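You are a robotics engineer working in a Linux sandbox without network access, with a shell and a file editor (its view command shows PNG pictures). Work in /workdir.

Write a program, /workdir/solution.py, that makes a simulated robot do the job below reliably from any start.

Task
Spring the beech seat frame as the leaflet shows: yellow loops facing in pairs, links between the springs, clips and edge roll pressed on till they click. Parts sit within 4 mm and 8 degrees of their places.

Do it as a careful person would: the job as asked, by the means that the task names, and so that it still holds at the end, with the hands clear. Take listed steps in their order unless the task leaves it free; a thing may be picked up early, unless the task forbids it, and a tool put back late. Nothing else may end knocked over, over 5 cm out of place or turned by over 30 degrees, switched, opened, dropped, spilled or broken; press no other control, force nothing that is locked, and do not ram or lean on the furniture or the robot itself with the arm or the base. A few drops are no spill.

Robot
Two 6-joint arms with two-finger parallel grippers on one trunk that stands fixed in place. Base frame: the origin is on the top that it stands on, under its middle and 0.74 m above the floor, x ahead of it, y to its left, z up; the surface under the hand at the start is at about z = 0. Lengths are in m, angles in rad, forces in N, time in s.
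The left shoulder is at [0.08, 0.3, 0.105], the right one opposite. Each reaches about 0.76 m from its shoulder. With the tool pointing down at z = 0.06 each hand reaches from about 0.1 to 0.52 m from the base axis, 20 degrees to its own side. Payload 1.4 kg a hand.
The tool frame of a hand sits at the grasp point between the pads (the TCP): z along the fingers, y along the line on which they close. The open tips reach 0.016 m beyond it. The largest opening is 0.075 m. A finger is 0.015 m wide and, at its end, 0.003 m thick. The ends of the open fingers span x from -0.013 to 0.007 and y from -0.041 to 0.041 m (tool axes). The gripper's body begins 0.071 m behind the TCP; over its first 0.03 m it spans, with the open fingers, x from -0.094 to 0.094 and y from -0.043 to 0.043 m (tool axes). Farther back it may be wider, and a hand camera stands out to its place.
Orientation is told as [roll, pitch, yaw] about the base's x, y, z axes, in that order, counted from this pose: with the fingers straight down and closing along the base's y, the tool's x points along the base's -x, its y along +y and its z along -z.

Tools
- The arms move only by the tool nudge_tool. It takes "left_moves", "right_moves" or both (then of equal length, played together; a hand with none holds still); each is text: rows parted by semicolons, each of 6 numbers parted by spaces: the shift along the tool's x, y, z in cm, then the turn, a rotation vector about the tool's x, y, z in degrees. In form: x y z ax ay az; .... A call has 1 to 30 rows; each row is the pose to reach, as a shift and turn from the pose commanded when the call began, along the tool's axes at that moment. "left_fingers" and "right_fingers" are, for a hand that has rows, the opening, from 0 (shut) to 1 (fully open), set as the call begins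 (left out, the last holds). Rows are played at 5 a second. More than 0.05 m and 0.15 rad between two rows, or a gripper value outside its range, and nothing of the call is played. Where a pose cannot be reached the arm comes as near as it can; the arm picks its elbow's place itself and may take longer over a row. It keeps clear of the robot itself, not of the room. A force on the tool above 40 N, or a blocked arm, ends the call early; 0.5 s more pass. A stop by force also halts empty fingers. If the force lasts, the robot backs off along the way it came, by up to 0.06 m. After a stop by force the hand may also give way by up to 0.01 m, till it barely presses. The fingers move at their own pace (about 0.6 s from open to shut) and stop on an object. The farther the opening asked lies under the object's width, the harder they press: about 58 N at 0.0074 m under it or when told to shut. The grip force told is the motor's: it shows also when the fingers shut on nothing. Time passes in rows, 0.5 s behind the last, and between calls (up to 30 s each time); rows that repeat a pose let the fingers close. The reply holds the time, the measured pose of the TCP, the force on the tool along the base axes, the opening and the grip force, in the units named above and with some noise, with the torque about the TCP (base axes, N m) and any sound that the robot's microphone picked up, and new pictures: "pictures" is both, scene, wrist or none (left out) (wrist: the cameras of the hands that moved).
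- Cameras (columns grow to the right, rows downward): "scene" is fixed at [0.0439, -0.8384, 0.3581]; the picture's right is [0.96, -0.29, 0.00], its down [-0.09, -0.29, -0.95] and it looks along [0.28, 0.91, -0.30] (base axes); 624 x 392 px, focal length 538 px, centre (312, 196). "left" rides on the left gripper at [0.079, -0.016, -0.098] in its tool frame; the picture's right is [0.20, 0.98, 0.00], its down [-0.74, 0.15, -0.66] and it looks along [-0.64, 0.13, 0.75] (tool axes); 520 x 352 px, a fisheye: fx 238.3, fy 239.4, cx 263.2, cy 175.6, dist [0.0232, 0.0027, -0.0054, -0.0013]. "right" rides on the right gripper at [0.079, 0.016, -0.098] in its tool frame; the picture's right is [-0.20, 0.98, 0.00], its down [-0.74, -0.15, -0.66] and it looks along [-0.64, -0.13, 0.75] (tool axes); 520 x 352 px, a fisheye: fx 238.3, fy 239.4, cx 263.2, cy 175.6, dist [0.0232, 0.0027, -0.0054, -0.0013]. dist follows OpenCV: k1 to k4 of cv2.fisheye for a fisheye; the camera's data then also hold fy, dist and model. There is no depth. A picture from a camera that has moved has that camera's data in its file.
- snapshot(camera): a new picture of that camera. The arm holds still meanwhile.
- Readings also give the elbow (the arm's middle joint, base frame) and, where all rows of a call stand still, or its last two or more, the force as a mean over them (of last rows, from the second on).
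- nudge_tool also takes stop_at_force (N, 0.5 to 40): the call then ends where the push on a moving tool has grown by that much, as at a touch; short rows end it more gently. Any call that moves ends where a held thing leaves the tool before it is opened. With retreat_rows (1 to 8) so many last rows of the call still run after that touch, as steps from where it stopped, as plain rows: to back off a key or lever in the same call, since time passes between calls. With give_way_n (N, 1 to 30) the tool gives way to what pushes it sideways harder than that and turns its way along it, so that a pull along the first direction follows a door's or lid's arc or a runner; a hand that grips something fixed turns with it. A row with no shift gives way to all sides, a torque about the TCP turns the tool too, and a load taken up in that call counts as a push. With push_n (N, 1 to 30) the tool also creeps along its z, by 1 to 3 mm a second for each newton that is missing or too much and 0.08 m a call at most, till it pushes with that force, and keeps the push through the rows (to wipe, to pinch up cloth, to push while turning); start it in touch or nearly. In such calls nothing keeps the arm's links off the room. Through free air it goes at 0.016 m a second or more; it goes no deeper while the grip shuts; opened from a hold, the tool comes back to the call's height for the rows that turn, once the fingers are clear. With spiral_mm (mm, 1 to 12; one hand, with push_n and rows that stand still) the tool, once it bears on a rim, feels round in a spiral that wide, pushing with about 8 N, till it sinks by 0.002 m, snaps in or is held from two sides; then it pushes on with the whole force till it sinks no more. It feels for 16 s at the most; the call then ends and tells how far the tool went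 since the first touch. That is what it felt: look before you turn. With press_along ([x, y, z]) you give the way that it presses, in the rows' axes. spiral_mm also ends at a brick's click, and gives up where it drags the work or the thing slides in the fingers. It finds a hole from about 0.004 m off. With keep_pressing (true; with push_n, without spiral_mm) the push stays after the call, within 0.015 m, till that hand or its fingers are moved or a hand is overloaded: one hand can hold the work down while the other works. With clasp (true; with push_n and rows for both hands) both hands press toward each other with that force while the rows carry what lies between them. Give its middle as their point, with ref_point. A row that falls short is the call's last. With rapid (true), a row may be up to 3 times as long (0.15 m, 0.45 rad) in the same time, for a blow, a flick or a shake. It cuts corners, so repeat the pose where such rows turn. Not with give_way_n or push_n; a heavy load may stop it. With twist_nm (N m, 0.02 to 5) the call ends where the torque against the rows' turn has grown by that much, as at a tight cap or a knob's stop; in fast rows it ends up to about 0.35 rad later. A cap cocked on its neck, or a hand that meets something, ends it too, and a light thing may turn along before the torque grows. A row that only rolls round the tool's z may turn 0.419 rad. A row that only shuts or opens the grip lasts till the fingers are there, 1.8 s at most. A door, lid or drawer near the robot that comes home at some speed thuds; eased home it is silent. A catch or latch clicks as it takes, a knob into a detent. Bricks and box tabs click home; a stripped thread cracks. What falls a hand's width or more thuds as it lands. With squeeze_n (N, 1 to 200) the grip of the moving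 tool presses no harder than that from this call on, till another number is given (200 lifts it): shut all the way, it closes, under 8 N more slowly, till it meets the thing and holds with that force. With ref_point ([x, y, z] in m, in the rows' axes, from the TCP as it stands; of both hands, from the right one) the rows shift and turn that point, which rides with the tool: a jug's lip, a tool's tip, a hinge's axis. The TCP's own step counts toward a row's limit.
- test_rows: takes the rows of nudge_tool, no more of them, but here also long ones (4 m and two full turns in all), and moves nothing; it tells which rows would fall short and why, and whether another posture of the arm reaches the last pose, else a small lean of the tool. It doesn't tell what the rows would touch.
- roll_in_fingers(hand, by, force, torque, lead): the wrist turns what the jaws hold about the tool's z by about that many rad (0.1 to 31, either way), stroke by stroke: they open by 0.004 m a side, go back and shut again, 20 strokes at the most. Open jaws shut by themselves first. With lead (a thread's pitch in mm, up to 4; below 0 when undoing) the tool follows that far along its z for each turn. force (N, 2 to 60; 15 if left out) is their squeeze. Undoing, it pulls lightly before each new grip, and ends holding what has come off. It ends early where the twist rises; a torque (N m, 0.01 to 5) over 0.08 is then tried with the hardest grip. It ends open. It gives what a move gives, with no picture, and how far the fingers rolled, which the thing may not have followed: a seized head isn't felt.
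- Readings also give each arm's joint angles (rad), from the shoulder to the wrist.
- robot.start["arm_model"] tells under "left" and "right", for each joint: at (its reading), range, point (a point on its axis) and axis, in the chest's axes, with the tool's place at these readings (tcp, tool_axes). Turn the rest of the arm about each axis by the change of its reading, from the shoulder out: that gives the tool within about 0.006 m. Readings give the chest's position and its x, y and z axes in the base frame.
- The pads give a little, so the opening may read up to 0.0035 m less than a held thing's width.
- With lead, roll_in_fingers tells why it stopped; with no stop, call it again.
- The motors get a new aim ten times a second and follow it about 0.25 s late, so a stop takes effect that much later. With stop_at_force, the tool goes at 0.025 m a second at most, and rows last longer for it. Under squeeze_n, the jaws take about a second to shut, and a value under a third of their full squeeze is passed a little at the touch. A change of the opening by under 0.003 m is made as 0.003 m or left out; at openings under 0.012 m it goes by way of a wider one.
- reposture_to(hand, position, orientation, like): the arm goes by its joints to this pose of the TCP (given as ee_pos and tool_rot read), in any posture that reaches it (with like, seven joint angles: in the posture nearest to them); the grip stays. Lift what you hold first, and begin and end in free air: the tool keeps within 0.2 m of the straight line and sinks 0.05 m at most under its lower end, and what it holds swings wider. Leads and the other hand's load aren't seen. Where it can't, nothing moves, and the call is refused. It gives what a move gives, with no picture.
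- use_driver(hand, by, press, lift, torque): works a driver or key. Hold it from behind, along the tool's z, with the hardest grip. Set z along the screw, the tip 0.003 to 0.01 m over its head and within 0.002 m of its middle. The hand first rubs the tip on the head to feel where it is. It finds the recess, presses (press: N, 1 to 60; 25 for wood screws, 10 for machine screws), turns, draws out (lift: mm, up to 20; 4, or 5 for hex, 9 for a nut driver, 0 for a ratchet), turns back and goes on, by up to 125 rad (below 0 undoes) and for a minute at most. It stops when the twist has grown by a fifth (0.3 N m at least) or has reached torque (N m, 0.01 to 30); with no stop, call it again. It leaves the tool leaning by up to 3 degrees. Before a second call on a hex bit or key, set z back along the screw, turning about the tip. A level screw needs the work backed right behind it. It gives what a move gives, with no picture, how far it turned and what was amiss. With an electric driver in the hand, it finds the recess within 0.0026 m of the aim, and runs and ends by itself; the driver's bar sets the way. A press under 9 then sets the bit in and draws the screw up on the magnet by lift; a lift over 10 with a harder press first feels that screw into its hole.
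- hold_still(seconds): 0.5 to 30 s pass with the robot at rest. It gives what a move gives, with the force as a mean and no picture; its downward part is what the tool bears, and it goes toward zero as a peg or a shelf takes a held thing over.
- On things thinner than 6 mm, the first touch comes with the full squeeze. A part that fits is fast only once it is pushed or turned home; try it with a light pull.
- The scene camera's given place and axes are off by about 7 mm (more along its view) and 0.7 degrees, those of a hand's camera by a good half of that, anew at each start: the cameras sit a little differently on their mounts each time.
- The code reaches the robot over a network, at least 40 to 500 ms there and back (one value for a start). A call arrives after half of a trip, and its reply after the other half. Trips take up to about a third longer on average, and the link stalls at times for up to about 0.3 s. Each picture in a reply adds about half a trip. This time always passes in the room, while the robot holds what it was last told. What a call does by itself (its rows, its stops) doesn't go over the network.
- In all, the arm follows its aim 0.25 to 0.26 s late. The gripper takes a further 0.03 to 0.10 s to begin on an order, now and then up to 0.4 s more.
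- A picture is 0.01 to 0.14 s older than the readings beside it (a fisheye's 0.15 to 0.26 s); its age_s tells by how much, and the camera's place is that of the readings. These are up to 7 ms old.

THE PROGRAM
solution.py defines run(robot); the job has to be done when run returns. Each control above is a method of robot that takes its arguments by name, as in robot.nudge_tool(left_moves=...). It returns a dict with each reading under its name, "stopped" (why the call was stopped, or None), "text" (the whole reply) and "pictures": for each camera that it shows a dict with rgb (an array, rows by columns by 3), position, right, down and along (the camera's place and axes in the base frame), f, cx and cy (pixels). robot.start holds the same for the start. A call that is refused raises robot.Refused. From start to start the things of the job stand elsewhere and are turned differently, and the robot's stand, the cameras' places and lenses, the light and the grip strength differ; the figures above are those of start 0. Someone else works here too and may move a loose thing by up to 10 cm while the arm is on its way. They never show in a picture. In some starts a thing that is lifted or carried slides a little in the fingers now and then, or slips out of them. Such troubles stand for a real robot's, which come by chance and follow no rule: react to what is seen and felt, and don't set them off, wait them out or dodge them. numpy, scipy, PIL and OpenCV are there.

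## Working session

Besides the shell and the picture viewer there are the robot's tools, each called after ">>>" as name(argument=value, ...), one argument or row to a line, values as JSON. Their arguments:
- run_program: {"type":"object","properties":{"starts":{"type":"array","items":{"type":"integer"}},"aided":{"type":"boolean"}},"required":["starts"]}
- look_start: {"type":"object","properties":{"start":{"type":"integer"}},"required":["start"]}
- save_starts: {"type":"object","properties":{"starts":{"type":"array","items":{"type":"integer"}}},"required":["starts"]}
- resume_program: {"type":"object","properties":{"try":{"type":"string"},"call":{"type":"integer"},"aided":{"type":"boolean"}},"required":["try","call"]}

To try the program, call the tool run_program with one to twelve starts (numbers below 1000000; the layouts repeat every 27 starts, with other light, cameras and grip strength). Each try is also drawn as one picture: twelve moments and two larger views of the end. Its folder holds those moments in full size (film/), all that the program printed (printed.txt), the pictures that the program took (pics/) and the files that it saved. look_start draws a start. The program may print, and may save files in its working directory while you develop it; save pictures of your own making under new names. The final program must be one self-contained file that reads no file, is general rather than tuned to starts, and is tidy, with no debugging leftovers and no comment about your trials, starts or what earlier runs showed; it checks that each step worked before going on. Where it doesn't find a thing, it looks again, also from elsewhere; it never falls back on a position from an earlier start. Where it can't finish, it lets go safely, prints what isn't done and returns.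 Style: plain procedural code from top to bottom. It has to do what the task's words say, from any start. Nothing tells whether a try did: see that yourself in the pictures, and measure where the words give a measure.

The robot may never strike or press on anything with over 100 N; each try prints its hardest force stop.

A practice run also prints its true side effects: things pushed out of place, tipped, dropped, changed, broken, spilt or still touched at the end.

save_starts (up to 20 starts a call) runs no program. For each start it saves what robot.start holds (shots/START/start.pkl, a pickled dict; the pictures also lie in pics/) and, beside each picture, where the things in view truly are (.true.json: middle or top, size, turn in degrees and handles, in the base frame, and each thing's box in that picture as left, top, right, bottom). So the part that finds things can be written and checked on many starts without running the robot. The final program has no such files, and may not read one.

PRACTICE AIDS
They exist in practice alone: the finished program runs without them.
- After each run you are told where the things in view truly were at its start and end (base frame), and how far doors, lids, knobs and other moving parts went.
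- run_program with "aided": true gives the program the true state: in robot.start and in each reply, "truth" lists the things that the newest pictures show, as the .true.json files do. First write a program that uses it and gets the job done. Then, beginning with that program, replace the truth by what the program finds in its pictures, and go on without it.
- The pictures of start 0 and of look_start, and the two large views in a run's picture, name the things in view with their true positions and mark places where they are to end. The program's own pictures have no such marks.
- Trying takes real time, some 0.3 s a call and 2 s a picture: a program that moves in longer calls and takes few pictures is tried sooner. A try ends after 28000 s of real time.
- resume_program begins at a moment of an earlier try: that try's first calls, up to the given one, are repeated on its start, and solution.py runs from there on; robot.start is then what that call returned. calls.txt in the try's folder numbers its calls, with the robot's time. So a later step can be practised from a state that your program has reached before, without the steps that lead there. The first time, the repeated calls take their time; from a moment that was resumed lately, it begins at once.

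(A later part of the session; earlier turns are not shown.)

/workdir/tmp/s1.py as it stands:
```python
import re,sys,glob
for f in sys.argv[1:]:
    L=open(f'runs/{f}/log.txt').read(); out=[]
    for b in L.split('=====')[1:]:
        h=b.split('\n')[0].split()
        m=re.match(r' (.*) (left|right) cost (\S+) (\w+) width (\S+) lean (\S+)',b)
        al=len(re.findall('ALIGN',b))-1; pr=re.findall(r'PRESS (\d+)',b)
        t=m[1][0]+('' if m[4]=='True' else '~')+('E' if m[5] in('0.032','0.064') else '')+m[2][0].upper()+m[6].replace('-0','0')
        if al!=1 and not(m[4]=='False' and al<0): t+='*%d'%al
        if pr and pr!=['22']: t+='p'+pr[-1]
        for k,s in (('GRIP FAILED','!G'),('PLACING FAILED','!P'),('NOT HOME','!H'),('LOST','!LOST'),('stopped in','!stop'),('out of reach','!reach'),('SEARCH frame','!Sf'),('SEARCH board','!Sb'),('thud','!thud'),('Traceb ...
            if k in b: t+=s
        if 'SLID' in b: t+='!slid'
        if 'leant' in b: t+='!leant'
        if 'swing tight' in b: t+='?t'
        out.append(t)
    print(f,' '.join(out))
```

>>> run_program(
  starts=[76,85,86,87,88,89,90,91,92,93,94,95],
)

```text
start 76: the program ran to its end; ended at 999 s after 380 calls; force stops 0; side effects: none; picture: runs/037_start76/film.png
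truly, at the start (base frame, m): beech seat frame middle [0.359, 0.123, 0.022], turned -96.0 degrees; zigzag spring middle [0.178, 0.459, 0.01], turned 12.0 degrees; zigzag spring middle [0.331, 0.478, 0.01], turned -14.0 degrees; zigzag spring middle [0.428, 0.507, 0.01], turned -3.0 degrees; zigzag spring middle [0.505, 0.491, 0.01], turned 4.0 degrees; spring link middle [0.407, -0.148, 0.01], turned -25.0 degrees; spring link middle [0.392, -0.285, 0.01], turned -91.0 degrees; spring link middle [0.556, -0.185, 0.01], turned -60.0 degrees; spring link middle [0.483, -0.295, 0.01], turned -110.0 degrees; spring clip middle [0.213, -0.16, 0.019], turned -79.0 degrees; spring clip middle [0.222, -0.205, 0.019], turned -79.0 degrees; spring clip middle [0.231, -0.25, 0.019], turned -79.0 degrees; spring clip middle [0.24, -0.295, 0.019], turned -79.0 degrees; spring clip middle [0.267, -0.149, 0.019], turned -79.0 degrees; spring clip middle [0.276, -0.194, 0.019], turned -79.0 degrees; spring clip middle [0.286, -0.239, 0.019], turned -79.0 degrees
truly, at the end (base frame, m): beech seat frame middle [0.359, 0.123, 0.022], turned -96.0 degrees; zigzag spring middle [0.379, 0.214, 0.038], turned -96.0 degrees; zigzag spring middle [0.36, 0.029, 0.038], turned 84.0 degrees; zigzag spring middle [0.366, 0.091, 0.038], turned -95.0 degrees; zigzag spring middle [0.371, 0.15, 0.038], turned 83.0 degrees; spring link middle [0.374, 0.182, 0.048], turned -97.0 degrees; spring link middle [0.363, 0.059, 0.048], turned 85.0 degrees; spring link middle [0.393, 0.12, 0.048], turned 84.0 degrees; spring link middle [0.344, 0.122, 0.048], turned -96.0 degrees; spring clip middle [0.488, 0.203, 0.031], turned -97.0 degrees; spring clip middle [0.476, 0.08, 0.031], turned -96.0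 degrees; spring clip middle [0.263, 0.164, 0.031], turned -96.0 degrees; spring clip middle [0.256, 0.102, 0.031], turned 84.0 degrees; spring clip middle [0.269, 0.225, 0.031], turned -96.0 degrees; spring clip middle [0.482, 0.142, 0.031], turned -97.0 degrees; spring clip middle [0.47, 0.018, 0.031], turned -96.0 degrees

start 85: the program ran to its end; ended at 1112 s after 450 calls; force stops 0; side effects: none; picture: runs/037_start85/film.png
truly, at the start (base frame, m): beech seat frame middle [0.393, 0.124, 0.022], turned -3.0 degrees; zigzag spring middle [0.252, 0.439, 0.01], turned -7.0 degrees; zigzag spring middle [0.339, 0.417, 0.01], turned -4.0 degrees; zigzag spring middle [0.421, 0.419, 0.01], turned -2.0 degrees; zigzag spring middle [0.588, 0.502, 0.01], turned 13.0 degrees; spring link middle [0.416, -0.241, 0.01], turned -54.0 degrees; spring link middle [0.399, -0.354, 0.01], turned -122.0 degrees; spring link middle [0.618, -0.207, 0.01], turned 148.0 degrees; spring link middle [0.547, -0.286, 0.01], turned -77.0 degrees; spring clip middle [0.195, -0.245, 0.019], turned -71.0 degrees; spring clip middle [0.21, -0.288, 0.019], turned -71.0 degrees; spring clip middle [0.225, -0.332, 0.019], turned -71.0 degrees; spring clip middle [0.24, -0.375, 0.019], turned -71.0 degrees; spring clip middle [0.248, -0.226, 0.019], turned -71.0 degrees; spring clip middle [0.263, -0.27, 0.019], turned -71.0 degrees; spring clip middle [0.278, -0.313, 0.019], turned -71.0 degrees
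truly, at the end (base frame, m): beech seat frame middle [0.393, 0.124, 0.022], turned -3.0 degrees; zigzag spring middle [0.487, 0.13, 0.038], turned 178.0 degrees; zigzag spring middle [0.425, 0.132, 0.038], turned -3.0 degrees; zigzag spring middle [0.303, 0.138, 0.038], turned -3.0 degrees; zigzag spring middle [0.363, 0.135, 0.038], turned 177.0 degrees; spring link middle [0.395, 0.158, 0.048], turned 177.0 degrees; spring link middle [0.334, 0.137, 0.048], turned -3.0 degrees; spring link middle [0.393, 0.109, 0.048], turned 177.0 degrees; spring link middle [0.455, 0.131, 0.048], turned -3.0 degrees; spring clip middle [0.368, 0.246, 0.031], turned -3.0 degrees; spring clip middle [0.43, 0.243, 0.031], turned -3.0 degrees; spring clip middle [0.481, 0.02, 0.031], turned -3.0 degrees; spring clip middle [0.295, 0.029, 0.031], turned -3.0 degrees; spring clip middle [0.492, 0.24, 0.031], turned -3.0 degrees; spring clip middle [0.306, 0.249, 0.031], turned -3.0 degrees; spring clip middle [0.419, 0.023, 0.031], turned -3.0 degrees

start 86: the program ran to its end; ended at 1011 s after 398 calls; force stops 0; side effects: none; picture: runs/037_start86/film.png
truly, at the start (base frame, m): beech seat frame middle [0.396, 0.119, 0.022], turned -95.0 degrees; zigzag spring middle [0.163, 0.387, 0.01], turned 178.0 degrees; zigzag spring middle [0.325, 0.493, 0.01], turned -17.0 degrees; zigzag spring middle [0.419, 0.465, 0.01], turned 0.0 degrees; zigzag spring middle [0.519, 0.465, 0.01], turned 10.0 degrees; spring link middle [0.45, -0.188, 0.01], turned -77.0 degrees; spring link middle [0.437, -0.274, 0.01], turned -94.0 degrees; spring link middle [0.507, -0.198, 0.01], turned -78.0 degrees; spring link middle [0.578, -0.213, 0.01], turned 3.0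 degrees; spring clip middle [0.307, -0.161, 0.019], turned -128.0 degrees; spring clip middle [0.279, -0.197, 0.019], turned -128.0 degrees; spring clip middle [0.25, -0.233, 0.019], turned -128.0 degrees; spring clip middle [0.222, -0.269, 0.019], turned -128.0 degrees; spring clip middle [0.351, -0.196, 0.019], turned -128.0 degrees; spring clip middle [0.323, -0.232, 0.019], turned -128.0 degrees; spring clip middle [0.294, -0.268, 0.019], turned -128.0 degrees
truly, at the end (base frame, m): beech seat frame middle [0.396, 0.118, 0.022], turned -95.0 degrees; zigzag spring middle [0.398, 0.026, 0.038], turned 86.0 degrees; zigzag spring middle [0.414, 0.209, 0.038], turned -95.0 degrees; zigzag spring middle [0.403, 0.088, 0.038], turned -94.0 degrees; zigzag spring middle [0.407, 0.148, 0.038], turned 85.0 degrees; spring link middle [0.382, 0.119, 0.048], turned 85.0 degrees; spring link middle [0.41, 0.178, 0.048], turned 85.0 degrees; spring link middle [0.43, 0.115, 0.048], turned -95.0 degrees; spring link middle [0.401, 0.056, 0.048], turned 85.0 degrees; spring clip middle [0.518, 0.14, 0.031], turned -94.0 degrees; spring clip middle [0.513, 0.078, 0.031], turned -95.0 degrees; spring clip middle [0.523, 0.202, 0.031], turned -94.0 degrees; spring clip middle [0.299, 0.157, 0.031], turned 85.0 degrees; spring clip middle [0.304, 0.219, 0.031], turned -94.0 degrees; spring clip middle [0.508, 0.016, 0.031], turned -95.0 degrees; spring clip middle [0.294, 0.096, 0.031], turned 85.0 degrees

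start 87: the program ran to its end; ended at 1123 s after 414 calls; force stops 0; side effects: none; picture: runs/037_start87/film.png
truly, at the start (base frame, m): beech seat frame middle [0.286, 0.267, 0.022], turned -88.0 degrees; zigzag spring middle [0.167, 0.593, 0.01], turned 12.0 degrees; zigzag spring middle [0.268, 0.588, 0.01], turned 7.0 degrees; zigzag spring middle [0.36, 0.574, 0.01], turned 3.0 degrees; zigzag spring middle [0.444, 0.567, 0.01], turned -1.0 degrees; spring link middle [0.346, -0.059, 0.01], turned -113.0 degrees; spring link middle [0.336, -0.204, 0.01], turned -102.0 degrees; spring link middle [0.563, -0.067, 0.01], turned 40.0 degrees; spring link middle [0.44, -0.122, 0.01], turned -133.0 degrees; spring clip middle [0.19, -0.049, 0.019], turned -113.0 degrees; spring clip middle [0.172, -0.091, 0.019], turned -113.0 degrees; spring clip middle [0.154, -0.133, 0.019], turned -113.0 degrees; spring clip middle [0.136, -0.176, 0.019], turned -113.0 degrees; spring clip middle [0.242, -0.071, 0.019], turned -113.0 degrees; spring clip middle [0.223, -0.113, 0.019], turned -113.0 degrees; spring clip middle [0.205, -0.156, 0.019], turned -113.0 degrees
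truly, at the end (base frame, m): beech seat frame middle [0.286, 0.267, 0.022], turned -88.0 degrees; zigzag spring middle [0.293, 0.361, 0.038], turned -88.0 degrees; zigzag spring middle [0.297, 0.237, 0.038], turned -88.0 degrees; zigzag spring middle [0.299, 0.175, 0.038], turned 92.0 degrees; zigzag spring middle [0.294, 0.299, 0.038], turned 92.0 degrees; spring link middle [0.295, 0.33, 0.048], turned 92.0 degrees; spring link middle [0.298, 0.206, 0.048], turned -88.0 degrees; spring link middle [0.272, 0.267, 0.048], turned 92.0 degrees; spring link middle [0.319, 0.268, 0.048], turned 92.0 degrees; spring clip middle [0.182, 0.356, 0.031], turned 92.0 degrees; spring clip middle [0.405, 0.302, 0.031], turned -88.0 degrees; spring clip middle [0.187, 0.232, 0.031], turned -89.0 degrees; spring clip middle [0.41, 0.178, 0.031], turned -88.0 degrees; spring clip middle [0.189, 0.17, 0.031], turned -88.0 degrees; spring clip middle [0.407, 0.24, 0.031], turned -88.0 degrees; spring clip middle [0.185, 0.294, 0.031], turned 92.0 degrees

start 88: the program ran to its end; ended at 1179 s after 414 calls; force stops 0; side effects: none; picture: runs/037_start88/film.png
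truly, at the start (base frame, m): beech seat frame middle [0.367, 0.252, 0.022], turned -93.0 degrees; zigzag spring middle [0.209, 0.589, 0.01], turned 5.0 degrees; zigzag spring middle [0.319, 0.564, 0.01], turned -20.0 degrees; zigzag spring middle [0.432, 0.594, 0.01], turned 2.0 degrees; zigzag spring middle [0.6, 0.654, 0.01], turned 14.0 degrees; spring link middle [0.359, -0.099, 0.01], turned -75.0 degrees; spring link middle [0.531, -0.188, 0.01], turned -94.0 degrees; spring link middle [0.563, -0.05, 0.01], turned 132.0 degrees; spring link middle [0.427, -0.223, 0.01], turned -48.0 degrees; spring clip middle [0.18, -0.079, 0.019], turned -64.0 degrees; spring clip middle [0.2, -0.121, 0.019], turned -64.0 degrees; spring clip middle [0.22, -0.162, 0.019], turned -64.0 degrees; spring clip middle [0.24, -0.203, 0.019], turned -64.0 degrees; spring clip middle [0.231, -0.055, 0.019], turned -64.0 degrees; spring clip middle [0.251, -0.096, 0.019], turned -64.0 degrees; spring clip middle [0.271, -0.138, 0.019], turned -64.0 degrees
truly, at the end (base frame, m): beech seat frame middle [0.367, 0.252, 0.022], turned -93.0 degrees; zigzag spring middle [0.383, 0.345, 0.038], turned -93.0 degrees; zigzag spring middle [0.375, 0.221, 0.038], turned -93.0 degrees; zigzag spring middle [0.379, 0.282, 0.038], turned 86.0 degrees; zigzag spring middle [0.371, 0.159, 0.038], turned 86.0 degrees; spring link middle [0.381, 0.313, 0.048], turned 86.0 degrees; spring link middle [0.373, 0.189, 0.048], turned -94.0 degrees; spring link middle [0.352, 0.253, 0.048], turned -93.0 degrees; spring link middle [0.402, 0.25, 0.048], turned -93.0 degrees; spring clip middle [0.489, 0.276, 0.031], turned 86.0 degrees; spring clip middle [0.485, 0.214, 0.031], turned 86.0 degrees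; spring clip middle [0.273, 0.351, 0.031], turned 87.0 degrees; spring clip middle [0.482, 0.152, 0.031], turned -94.0 degrees; spring clip middle [0.493, 0.338, 0.031], turned 86.0 degrees; spring clip middle [0.269, 0.289, 0.031], turned 86.0 degrees; spring clip middle [0.265, 0.228, 0.031], turned -94.0 degrees

start 89: the program ran to its end; ended at 1047 s after 395 calls; force stops 0; side effects: none; picture: runs/037_start89/film.png
truly, at the start (base frame, m): beech seat frame middle [0.308, 0.037, 0.022], turned -84.0 degrees; zigzag spring middle [0.238, 0.393, 0.01], turned 15.0 degrees; zigzag spring middle [0.344, 0.386, 0.01], turned 3.0 degrees; zigzag spring middle [0.419, 0.365, 0.01], turned 0.0 degrees; zigzag spring middle [0.523, 0.351, 0.01], turned -7.0 degrees; spring link middle [0.446, -0.305, 0.01], turned -97.0 degrees; spring link middle [0.375, -0.411, 0.01], turned 108.0 degrees; spring link middle [0.397, -0.289, 0.01], turned -112.0 degrees; spring link middle [0.519, -0.388, 0.01], turned -77.0 degrees; spring clip middle [0.213, -0.276, 0.019], turned -116.0 degrees; spring clip middle [0.193, -0.317, 0.019], turned -116.0 degrees; spring clip middle [0.172, -0.358, 0.019], turned -116.0 degrees; spring clip middle [0.152, -0.4, 0.019], turned -116.0 degrees; spring clip middle [0.263, -0.301, 0.019], turned -116.0 degrees; spring clip middle [0.243, -0.342, 0.019], turned -116.0 degrees; spring clip middle [0.223, -0.383, 0.019], turned -116.0 degrees
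truly, at the end (base frame, m): beech seat frame middle [0.308, 0.037, 0.022], turned -84.0 degrees; zigzag spring middle [0.314, 0.069, 0.038], turned 96.0 degrees; zigzag spring middle [0.308, 0.13, 0.038], turned -84.0 degrees; zigzag spring middle [0.32, 0.008, 0.038], turned -84.0 degrees; zigzag spring middle [0.328, -0.054, 0.038], turned 96.0 degrees; spring link middle [0.292, 0.035, 0.048], turned 96.0 degrees; spring link middle [0.309, 0.099, 0.048], turned -84.0 degrees; spring link middle [0.324, -0.024, 0.048], turned -83.0 degrees; spring link middle [0.34, 0.041, 0.048], turned 96.0 degrees; spring clip middle [0.43, 0.019, 0.031], turned -84.0 degrees; spring clip middle [0.198, 0.119, 0.031], turned 96.0 degrees; spring clip middle [0.218, -0.066, 0.031], turned 97.0 degrees; spring clip middle [0.205, 0.057, 0.031], turned -84.0 degrees; spring clip middle [0.417, 0.142, 0.031], turned -84.0 degrees; spring clip middle [0.211, -0.005, 0.031], turned -84.0 degrees; spring clip middle [0.424, 0.08, 0.031], turned 96.0 degrees

start 90: the program ran to its end; ended at 822 s after 332 calls; force stops 0; side effects: none; picture: runs/037_start90/film.png
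truly, at the start (base frame, m): beech seat frame middle [0.39, -0.184, 0.022], turned 95.0 degrees; zigzag spring middle [0.141, 0.053, 0.01], turned 24.0 degrees; zigzag spring middle [0.269, 0.174, 0.01], turned 0.0 degrees; zigzag spring middle [0.337, 0.129, 0.01], turned 0.0 degrees; zigzag spring middle [0.449, 0.168, 0.01], turned 16.0 degrees; spring link middle [0.402, -0.487, 0.01], turned -118.0 degrees; spring link middle [0.4, -0.632, 0.01], turned -80.0 degrees; spring link middle [0.479, -0.486, 0.01], turned -85.0 degrees; spring link middle [0.553, -0.509, 0.01], turned -60.0 degrees; spring clip middle [0.258, -0.515, 0.019], turned -117.0 degrees; spring clip middle [0.237, -0.556, 0.019], turned -117.0 degrees; spring clip middle [0.216, -0.597, 0.019], turned -117.0 degrees; spring clip middle [0.329, -0.499, 0.019], turned -117.0 degrees; spring clip middle [0.308, -0.54, 0.019], turned -117.0 degrees; spring clip middle [0.287, -0.581, 0.019], turned -117.0 degrees; spring clip middle [0.266, -0.622, 0.019], turned -117.0 degrees
truly, at the end (base frame, m): beech seat frame middle [0.39, -0.184, 0.022], turned 95.0 degrees; zigzag spring middle [0.383, -0.217, 0.038], turned -85.0 degrees; zigzag spring middle [0.389, -0.278, 0.038], turned 95.0 degrees; zigzag spring middle [0.377, -0.156, 0.038], turned 94.0 degrees; zigzag spring middle [0.371, -0.094, 0.038], turned -85.0 degrees; spring link middle [0.386, -0.247, 0.048], turned 95.0 degrees; spring link middle [0.374, -0.125, 0.048], turned 95.0 degrees; spring link middle [0.355, -0.188, 0.048], turned 95.0 degrees; spring link middle [0.404, -0.186, 0.048], turned 95.0 degrees; spring clip middle [0.273, -0.225, 0.031], turned -85.0 degrees; spring clip middle [0.268, -0.163, 0.031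], turned -85.0 degrees; spring clip middle [0.278, -0.287, 0.031], turned -85.0 degrees; edge roll middle [0.397, -0.394, 0.013], turned 2.0 degrees; clip block middle [0.272, -0.548, 0.01], turned -117.0 degrees
Not done: the edge roll at x = 0.000, y = -0.146 on the frame.

start 91: the program ran to its end; ended at 1117 s after 410 calls; force stops 0; side effects: none; picture: runs/037_start91/film.png
truly, at the start (base frame, m): beech seat frame middle [0.384, 0.225, 0.022], turned -85.0 degrees; zigzag spring middle [0.146, 0.545, 0.01], turned 29.0 degrees; zigzag spring middle [0.301, 0.598, 0.01], turned -2.0 degrees; zigzag spring middle [0.395, 0.576, 0.01], turned 11.0 degrees; zigzag spring middle [0.545, 0.567, 0.01], turned 163.0 degrees; spring link middle [0.416, -0.053, 0.01], turned -107.0 degrees; spring link middle [0.444, -0.195, 0.01], turned -68.0 degrees; spring link middle [0.526, -0.047, 0.01], turned -112.0 degrees; spring link middle [0.606, -0.175, 0.01], turned -65.0 degrees; spring clip middle [0.258, -0.094, 0.019], turned -80.0 degrees; spring clip middle [0.266, -0.14, 0.019], turned -80.0 degrees; spring clip middle [0.274, -0.185, 0.019], turned -80.0 degrees; spring clip middle [0.281, -0.23, 0.019], turned -80.0 degrees; spring clip middle [0.313, -0.085, 0.019], turned -80.0 degrees; spring clip middle [0.321, -0.13, 0.019], turned -80.0 degrees; spring clip middle [0.329, -0.176, 0.019], turned -80.0 degrees
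truly, at the end (base frame, m): beech seat frame middle [0.384, 0.225, 0.022], turned -85.0 degrees; zigzag spring middle [0.386, 0.319, 0.038], turned -85.0 degrees; zigzag spring middle [0.397, 0.195, 0.038], turned -85.0 degrees; zigzag spring middle [0.391, 0.257, 0.038], turned 95.0 degrees; zigzag spring middle [0.403, 0.135, 0.038], turned 95.0 degrees; spring link middle [0.389, 0.288, 0.048], turned -85.0 degrees; spring link middle [0.419, 0.228, 0.048], turned 94.0 degrees; spring link middle [0.399, 0.165, 0.048], turned -84.0 degrees; spring link middle [0.369, 0.223, 0.048], turned -86.0 degrees; spring clip middle [0.496, 0.329, 0.031], turned -85.0 degrees; spring clip middle [0.282, 0.248, 0.031], turned -86.0 degrees; spring clip middle [0.507, 0.205, 0.031], turned -85.0 degrees; spring clip middle [0.293, 0.124, 0.031], turned -85.0 degrees; spring clip middle [0.501, 0.267, 0.031], turned -86.0 degrees; spring clip middle [0.276, 0.309, 0.031], turned 94.0 degrees; spring clip middle [0.512, 0.143, 0.031], turned -85.0 degrees

start 92: the program ran to its end; ended at 901 s after 349 calls; force stops 0; side effects: none; picture: runs/037_start92/film.png
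truly, at the start (base frame, m): beech seat frame middle [0.32, 0.029, 0.022], turned 82.0 degrees; zigzag spring middle [0.259, 0.396, 0.01], turned -6.0 degrees; zigzag spring middle [0.332, 0.361, 0.01], turned 0.0 degrees; zigzag spring middle [0.405, 0.337, 0.01], turned 4.0 degrees; zigzag spring middle [0.5, 0.362, 0.01], turned 4.0 degrees; spring link middle [0.352, -0.304, 0.01], turned -113.0 degrees; spring link middle [0.559, -0.319, 0.01], turned -77.0 degrees; spring link middle [0.55, -0.175, 0.01], turned -99.0 degrees; spring link middle [0.468, -0.337, 0.01], turned -124.0 degrees; spring clip middle [0.205, -0.294, 0.019], turned -95.0 degrees; spring clip middle [0.201, -0.34, 0.019], turned -95.0 degrees; spring clip middle [0.198, -0.386, 0.019], turned -95.0 degrees; spring clip middle [0.194, -0.431, 0.019], turned -95.0 degrees; spring clip middle [0.261, -0.298, 0.019], turned -95.0 degrees; spring clip middle [0.257, -0.344, 0.019], turned -95.0 degrees; spring clip middle [0.254, -0.39, 0.019], turned -95.0 degrees
truly, at the end (base frame, m): beech seat frame middle [0.32, 0.029, 0.022], turned 82.0 degrees; zigzag spring middle [0.314, 0.06, 0.038], turned 82.0 degrees; zigzag spring middle [0.323, 0.122, 0.038], turned -98.0 degrees; zigzag spring middle [0.297, -0.062, 0.038], turned 82.0 degrees; zigzag spring middle [0.306, -0.001, 0.038], turned -97.0 degrees; spring link middle [0.301, -0.033, 0.048], turned -98.0 degrees; spring link middle [0.286, 0.033, 0.048], turned -98.0 degrees; spring link middle [0.335, 0.027, 0.048], turned -97.0 degrees; spring link middle [0.318, 0.09, 0.048], turned -98.0 degrees; spring clip middle [0.213, 0.137, 0.031], turned -98.0 degrees; spring clip middle [0.424, 0.046, 0.031], turned 82.0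 degrees; spring clip middle [0.205, 0.075, 0.031], turned 82.0 degrees; spring clip middle [0.432, 0.107, 0.031], turned 82.0 degrees; spring clip middle [0.415, -0.015, 0.031], turned -98.0 degrees; spring clip middle [0.197, 0.014, 0.031], turned 82.0 degrees; spring clip middle [0.189, -0.048, 0.031], turned -98.0 degrees

start 93: the program ran to its end; ended at 1045 s after 383 calls; force stops 0; side effects: none; picture: runs/037_start93/film.png
truly, at the start (base frame, m): beech seat frame middle [0.317, 0.186, 0.022], turned -80.0 degrees; zigzag spring middle [0.217, 0.534, 0.01], turned 11.0 degrees; zigzag spring middle [0.319, 0.554, 0.01], turned 9.0 degrees; zigzag spring middle [0.419, 0.509, 0.01], turned -1.0 degrees; zigzag spring middle [0.574, 0.513, 0.01], turned 37.0 degrees; spring link middle [0.533, -0.107, 0.01], turned -81.0 degrees; spring link middle [0.387, -0.237, 0.01], turned -117.0 degrees; spring link middle [0.397, -0.146, 0.01], turned -63.0 degrees; spring link middle [0.514, -0.229, 0.01], turned -118.0 degrees; spring clip middle [0.248, -0.104, 0.019], turned -118.0 degrees; spring clip middle [0.226, -0.145, 0.019], turned -118.0 degrees; spring clip middle [0.204, -0.185, 0.019], turned -118.0 degrees; spring clip middle [0.183, -0.226, 0.019], turned -118.0 degrees; spring clip middle [0.297, -0.13, 0.019], turned -118.0 degrees; spring clip middle [0.275, -0.171, 0.019], turned -118.0 degrees; spring clip middle [0.254, -0.212, 0.019], turned -118.0 degrees
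truly, at the end (base frame, m): beech seat frame middle [0.317, 0.186, 0.022], turned -80.0 degrees; zigzag spring middle [0.31, 0.279, 0.038], turned -80.0 degrees; zigzag spring middle [0.332, 0.156, 0.038], turned -80.0 degrees; zigzag spring middle [0.32, 0.216, 0.038], turned 101.0 degrees; zigzag spring middle [0.342, 0.096, 0.038], turned 100.0 degrees; spring link middle [0.303, 0.181, 0.048], turned -80.0 degrees; spring link middle [0.338, 0.126, 0.048], turned -80.0 degrees; spring link middle [0.315, 0.247, 0.048], turned -81.0 degrees; spring link middle [0.351, 0.19, 0.048], turned -80.0 degrees; spring clip middle [0.201, 0.26, 0.031], turned -80.0 degrees; spring clip middle [0.44, 0.177, 0.031], turned -80.0 degrees; spring clip middle [0.429, 0.238, 0.031], turned -80.0 degrees; spring clip middle [0.223, 0.138, 0.031], turned 100.0 degrees; spring clip middle [0.451, 0.116, 0.031], turned -80.0 degrees; spring clip middle [0.418, 0.299, 0.031], turned -80.0 degrees; spring clip middle [0.212, 0.199, 0.031], turned -80.0 degrees

start 94: the program ran to its end; ended at 1265 s after 471 calls; force stops 0; side effects: none; picture: runs/037_start94/film.png
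truly, at the start (base frame, m): beech seat frame middle [0.39, 0.144, 0.022], turned -87.0 degrees; zigzag spring middle [0.243, 0.443, 0.01], turned -11.0 degrees; zigzag spring middle [0.347, 0.491, 0.01], turned 5.0 degrees; zigzag spring middle [0.425, 0.509, 0.01], turned 1.0 degrees; zigzag spring middle [0.51, 0.475, 0.01], turned -5.0 degrees; spring link middle [0.413, -0.193, 0.01], turned -86.0 degrees; spring link middle [0.551, -0.275, 0.01], turned -107.0 degrees; spring link middle [0.591, -0.144, 0.01], turned -117.0 degrees; spring link middle [0.459, -0.329, 0.01], turned 88.0 degrees; spring clip middle [0.3, -0.201, 0.019], turned -97.0 degrees; spring clip middle [0.294, -0.246, 0.019], turned -97.0 degrees; spring clip middle [0.289, -0.292, 0.019], turned -97.0 degrees; spring clip middle [0.283, -0.338, 0.019], turned -97.0 degrees; spring clip middle [0.356, -0.207, 0.019], turned -97.0 degrees; spring clip middle [0.35, -0.253, 0.019], turned -97.0 degrees; spring clip middle [0.345, -0.299, 0.019], turned -97.0 degrees
truly, at the end (base frame, m): beech seat frame middle [0.39, 0.144, 0.022], turned -87.0 degrees; zigzag spring middle [0.4, 0.113, 0.038], turned -87.0 degrees; zigzag spring middle [0.394, 0.237, 0.038], turned -87.0 degrees; zigzag spring middle [0.397, 0.173, 0.038], turned 94.0 degrees; zigzag spring middle [0.405, 0.053, 0.038], turned 94.0 degrees; spring link middle [0.402, 0.083, 0.048], turned -86.0 degrees; spring link middle [0.423, 0.145, 0.048], turned -86.0 degrees; spring link middle [0.396, 0.205, 0.048], turned 91.0 degrees; spring link middle [0.375, 0.143, 0.048], turned -87.0 degrees; spring clip middle [0.512, 0.12, 0.031], turned -87.0 degrees; spring clip middle [0.508, 0.182, 0.031], turned -86.0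 degrees; spring clip middle [0.284, 0.231, 0.031], turned -87.0 degrees; spring clip middle [0.504, 0.244, 0.031], turned -86.0 degrees; spring clip middle [0.516, 0.059, 0.031], turned -86.0 degrees; spring clip middle [0.292, 0.107, 0.031], turned -86.0 degrees; spring clip middle [0.296, 0.045, 0.031], turned -86.0 degrees

start 95: the program ran to its end; ended at 1071 s after 413 calls; force stops 0; side effects: none; picture: runs/037_start95/film.png
truly, at the start (base frame, m): beech seat frame middle [0.395, 0.076, 0.022], turned -97.0 degrees; zigzag spring middle [0.165, 0.319, 0.01], turned -4.0 degrees; zigzag spring middle [0.274, 0.443, 0.01], turned -14.0 degrees; zigzag spring middle [0.408, 0.411, 0.01], turned 5.0 degrees; zigzag spring middle [0.508, 0.434, 0.01], turned -1.0 degrees; spring link middle [0.41, -0.24, 0.01], turned 18.0 degrees; spring link middle [0.529, -0.362, 0.01], turned -94.0 degrees; spring link middle [0.529, -0.234, 0.01], turned -72.0 degrees; spring link middle [0.629, -0.317, 0.01], turned -103.0 degrees; spring clip middle [0.267, -0.256, 0.019], turned -88.0 degrees; spring clip middle [0.269, -0.302, 0.019], turned -88.0 degrees; spring clip middle [0.27, -0.348, 0.019], turned -88.0 degrees; spring clip middle [0.272, -0.394, 0.019], turned -88.0 degrees; spring clip middle [0.323, -0.254, 0.019], turned -88.0 degrees; spring clip middle [0.325, -0.3, 0.019], turned -88.0 degrees; spring clip middle [0.326, -0.346, 0.019], turned -88.0 degrees
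truly, at the end (base frame, m): beech seat frame middle [0.395, 0.076, 0.022], turned -97.0 degrees; zigzag spring middle [0.392, -0.018, 0.038], turned 83.0 degrees; zigzag spring middle [0.415, 0.165, 0.038], turned -97.0 degrees; zigzag spring middle [0.401, 0.044, 0.038], turned -96.0 degrees; zigzag spring middle [0.408, 0.103, 0.038], turned 83.0 degrees; spring link middle [0.412, 0.133, 0.048], turned 84.0 degrees; spring link middle [0.38, 0.076, 0.048], turned 83.0 degrees; spring link middle [0.397, 0.013, 0.048], turned 82.0 degrees; spring link middle [0.428, 0.071, 0.048], turned -97.0 degrees; spring clip middle [0.306, 0.18, 0.031], turned -97.0 degrees; spring clip middle [0.299, 0.118, 0.031], turned 83.0 degrees; spring clip middle [0.518, 0.092, 0.031], turned -97.0 degrees; spring clip middle [0.525, 0.154, 0.031], turned -97.0 degrees; spring clip middle [0.284, -0.005, 0.031], turned -97.0 degrees; spring clip middle [0.291, 0.057, 0.031], turned -97.0 degrees; spring clip middle [0.51, 0.03, 0.031], turned -97.0 degrees
```

```bash
cd /workdir; python3 tmp/s1.py $(ls runs | grep ^037); grep -n "===== edge\|DRAW\|STUCK\|SEARCH\|sure edge\|found edge\|FAILED\|LOST" runs/037_start90/log.txt | cut -c1-200; tail -40 runs/037_start90/log.txt | cut -c1-180
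```

```text
037_start76 sL5*2 sL0*2 sL-20 sL10 cEL25 cEL25 cEL15 cER20*3!reach cR25 cEL15 cR-10*2!reach cR5 lL30 lR15 lR30!H lL10 lR20 eR15p29!reach
037_start85 sL5 sL0 s~L30 sL0 s~L0 sL10 c~ER-5 cL0 c~ER-25*2 cL0 c~R5 cL0 cEL30 cER25!reach cR15 cR10 cR5 l~R-5 lL10 lR-15 l~R0 lL5?t lR35 eR10p29
037_start86 sL5 sL0 s~L-15 sL10 sL10 cL35 cR30 cL35!reach cL30 cR-15*2 cL20 cR-5 cR5 l~R0 lL0?t lR20*-1!G lR20 lR35 lR25 eR15p29
037_start87 sL0*2 sL0 sL0 sL10?t cL-25*-1!G!reach?t c~R-5*2?t cL-25*2?t cEL20!reach cEL0 cL15 cL10*3 cL10 cL5*2 cL5?t lR35 lL10?t l~R25?t lL5?t l~R5?t lL10?t eR30!reach?t
037_start88 sL0*2 sL0 s~L45 sL0 sL15?t cEL25?t cER20*2?t cEL15?t cEL15 cL10 cL0 cL10 cL10?t lR40 lL15?t l~ER30?t lL0*2?t l~R0?t lL0*-1!G?t lL0?t eL0
037_start89 sL10 sL0 s~L0 sL5 s~L10 sL15 c~R0 cL5 cER30*2 cR-30 cER20 cER-10*2 cER-10 cR5*3 cR0 lR20 lR10 lR15 lR10 eR5*2
037_start90 sR25?t sR-15 sR-15 sL15 cR15 cR15 cR15 cR15 cR0 cR0 cR0 cR0 lR15 lR0 lR30 lR15
037_start91 sL0 sL0*2 sL30 sL5?t cER30*2 cEL30?t cEL25*3 cL-10 cR25?t cEL15?t cL15 cL10?t lR45!H lL10*2?t lL-10 l~ER30?t lL0?t l~R0?t lL-5?t eL5
037_start92 s~L0 sL15 sL-10 sL10 sL0 cER35 cER25 cER15 cR20 cR10 cR-5 cR0 cR0 lR20 lR10 lER20 lER20 eR25
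037_start93 sL0 sL0 s~L25 sL0 sL0?t cER25 cEL0?t cR-20?t cL25*2?t cL20*3 cL15 cL15 cR10?t lL25?t lR25?t lR35?t lR40?t eR15p29?t
037_start94 sL5 sL0 s~L15 sL10 sL5 c~R15 cL15 c~R15 cL25 c~R15 cL15 c~R15 cL5 cEL30 cER25 cR20 cR15*2 l~R35 lL-5?t lR30 l~R-15 lL10 lR35!H lL5 eL15p29
037_start95 sL15 sL5 s~L-30 sR10 sL10 c~R0 cL20 c~R0 cL20 cR35 cER25 cR25 cR-10*3 cR10 cR0 lR35 lR15!H lL20 lER30 lR20 eR10p29
28:[36]   found edge roll [ 0.402 -0.387  0.056] 0.9
302:[325] DRAW FRAME 7.993128764578671 right 102.57081143233961 [-0.04  0.  ]
303:[327]   sure edge roll [ 0.394 -0.397 -3.107] 12 0.78 0.97
304:[327] STUCK
305:[327] DRAW FRAME 7.993128764578671 right 102.57081143233961 [-0.04  0.  ]
306:[329]   sure edge roll [ 0.395 -0.396  0.038] 1 0.86 0.97
307:[329] STUCK
308:[329] DRAW FRAME 7.993128764578671 right 102.57081143233961 [-0.04  0.  ]
309:[331]   sure edge roll [ 0.394 -0.396 -3.106] 0 0.85 0.95
310:[331] STUCK
[294] GRIP link right off [-0.6  0.4 -0.   4.1 -0.4  0.3] width 0.0167
[298] learn right chi 3.7 share 0.98 239
[298] held (0.92, 44, [1.0, -0.1, -0.1, -0.3, -5.6, -1.1])
[298] ALIGN depth -18.0 [-2.9  1.2 26.8  2.4 -1.1  0.9] [0. 0.]
[300] learn right chi 2.3 share 0.99 207
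[300] held (0.9, 46, [0.9, -0.2, -0.2, 0.6, -10.6, 1.4])
[300] ALIGN depth 5.8 [-0.1  0.3  3.   0.4 -6.8 -5.8] [0. 0.]
[300] CENTRE [ 0.3  0.1 -3. ]
[301] CENTRE [-0.8 -0.2  0.6]
[304] learn right chi 1.8 share 0.97 269
[304] relocate 0.92 77 [-2.3  1.5  0.5  9.5  5.1 -1. ]
[304] ===== link right cost 0.6 True width 0.018 lean 15 at [-0.  0.] [ 0.476 -0.491 -1.49 ] [0.     0.0245] 
[309] track link 0.91 80 1
[311] GRIP link right off [ 0.3 -0.7  0.5  5.2  2.8 -0.9] width 0.0169
[315] learn right chi 1.2 share 0.98 289
[315] held (0.86, 48, [1.6, -0.1, -0.2, -0.7, -3.3, -1.3])
[315] ALIGN depth -16.4 [-4.2 -0.3 25.2  2.2  1.2 -4.7] [0. 0.]
[317] learn right chi 1.4 share 0.99 317
[317] held (0.92, 49, [1.5, -0.1, -0.1, -1.2, -2.1, 0.8])
[317] ALIGN depth 7.0 [ 0.2  1.1  1.8  0.6 -1.4  1.2] [0. 0.]
[317] CENTRE [ 1.1 -0.1 -1.8]
[318] CENTRE [-0.4 -0.3  0. ]
[320] RSS ['222312', '147964']
[321] learn right chi 0.9 share 0.99 280
[321] relocate 0.9 76 [-0.7  1.4 -0.5  5.6  2.2  7. ]
[321] FIND frame
[325] learn right chi 5.5 share 0.92 407
[325] relocate 0.8 32 [-0.7  0.  -0.  -1.1  5.3  5.5]
[325] relocate 0.81 57 [ -0.4   0.1   0.6 -10.5   2.8  -0.8]
[325] relocate 0.83 50 [-0.4 -0.2  0.3 -4.9  0.2 -2.1]
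[325] relocate 0.82 27 [-0.2 -0.9 -0.6 -2.6  1.2 -1.1]
[325] DRAW FRAME 7.993128764578671 right 102.57081143233961 [-0.04  0.  ]
[327]   sure edge roll [ 0.394 -0.397 -3.107] 12 0.78 0.97
[327] STUCK
[327] DRAW FRAME 7.993128764578671 right 102.57081143233961 [-0.04  0.  ]
[329]   sure edge roll [ 0.395 -0.396  0.038] 1 0.86 0.97
[329] STUCK
[329] DRAW FRAME 7.993128764578671 right 102.57081143233961 [-0.04  0.  ]
[331]   sure edge roll [ 0.394 -0.396 -3.106] 0 0.85 0.95
[331] STUCK
```

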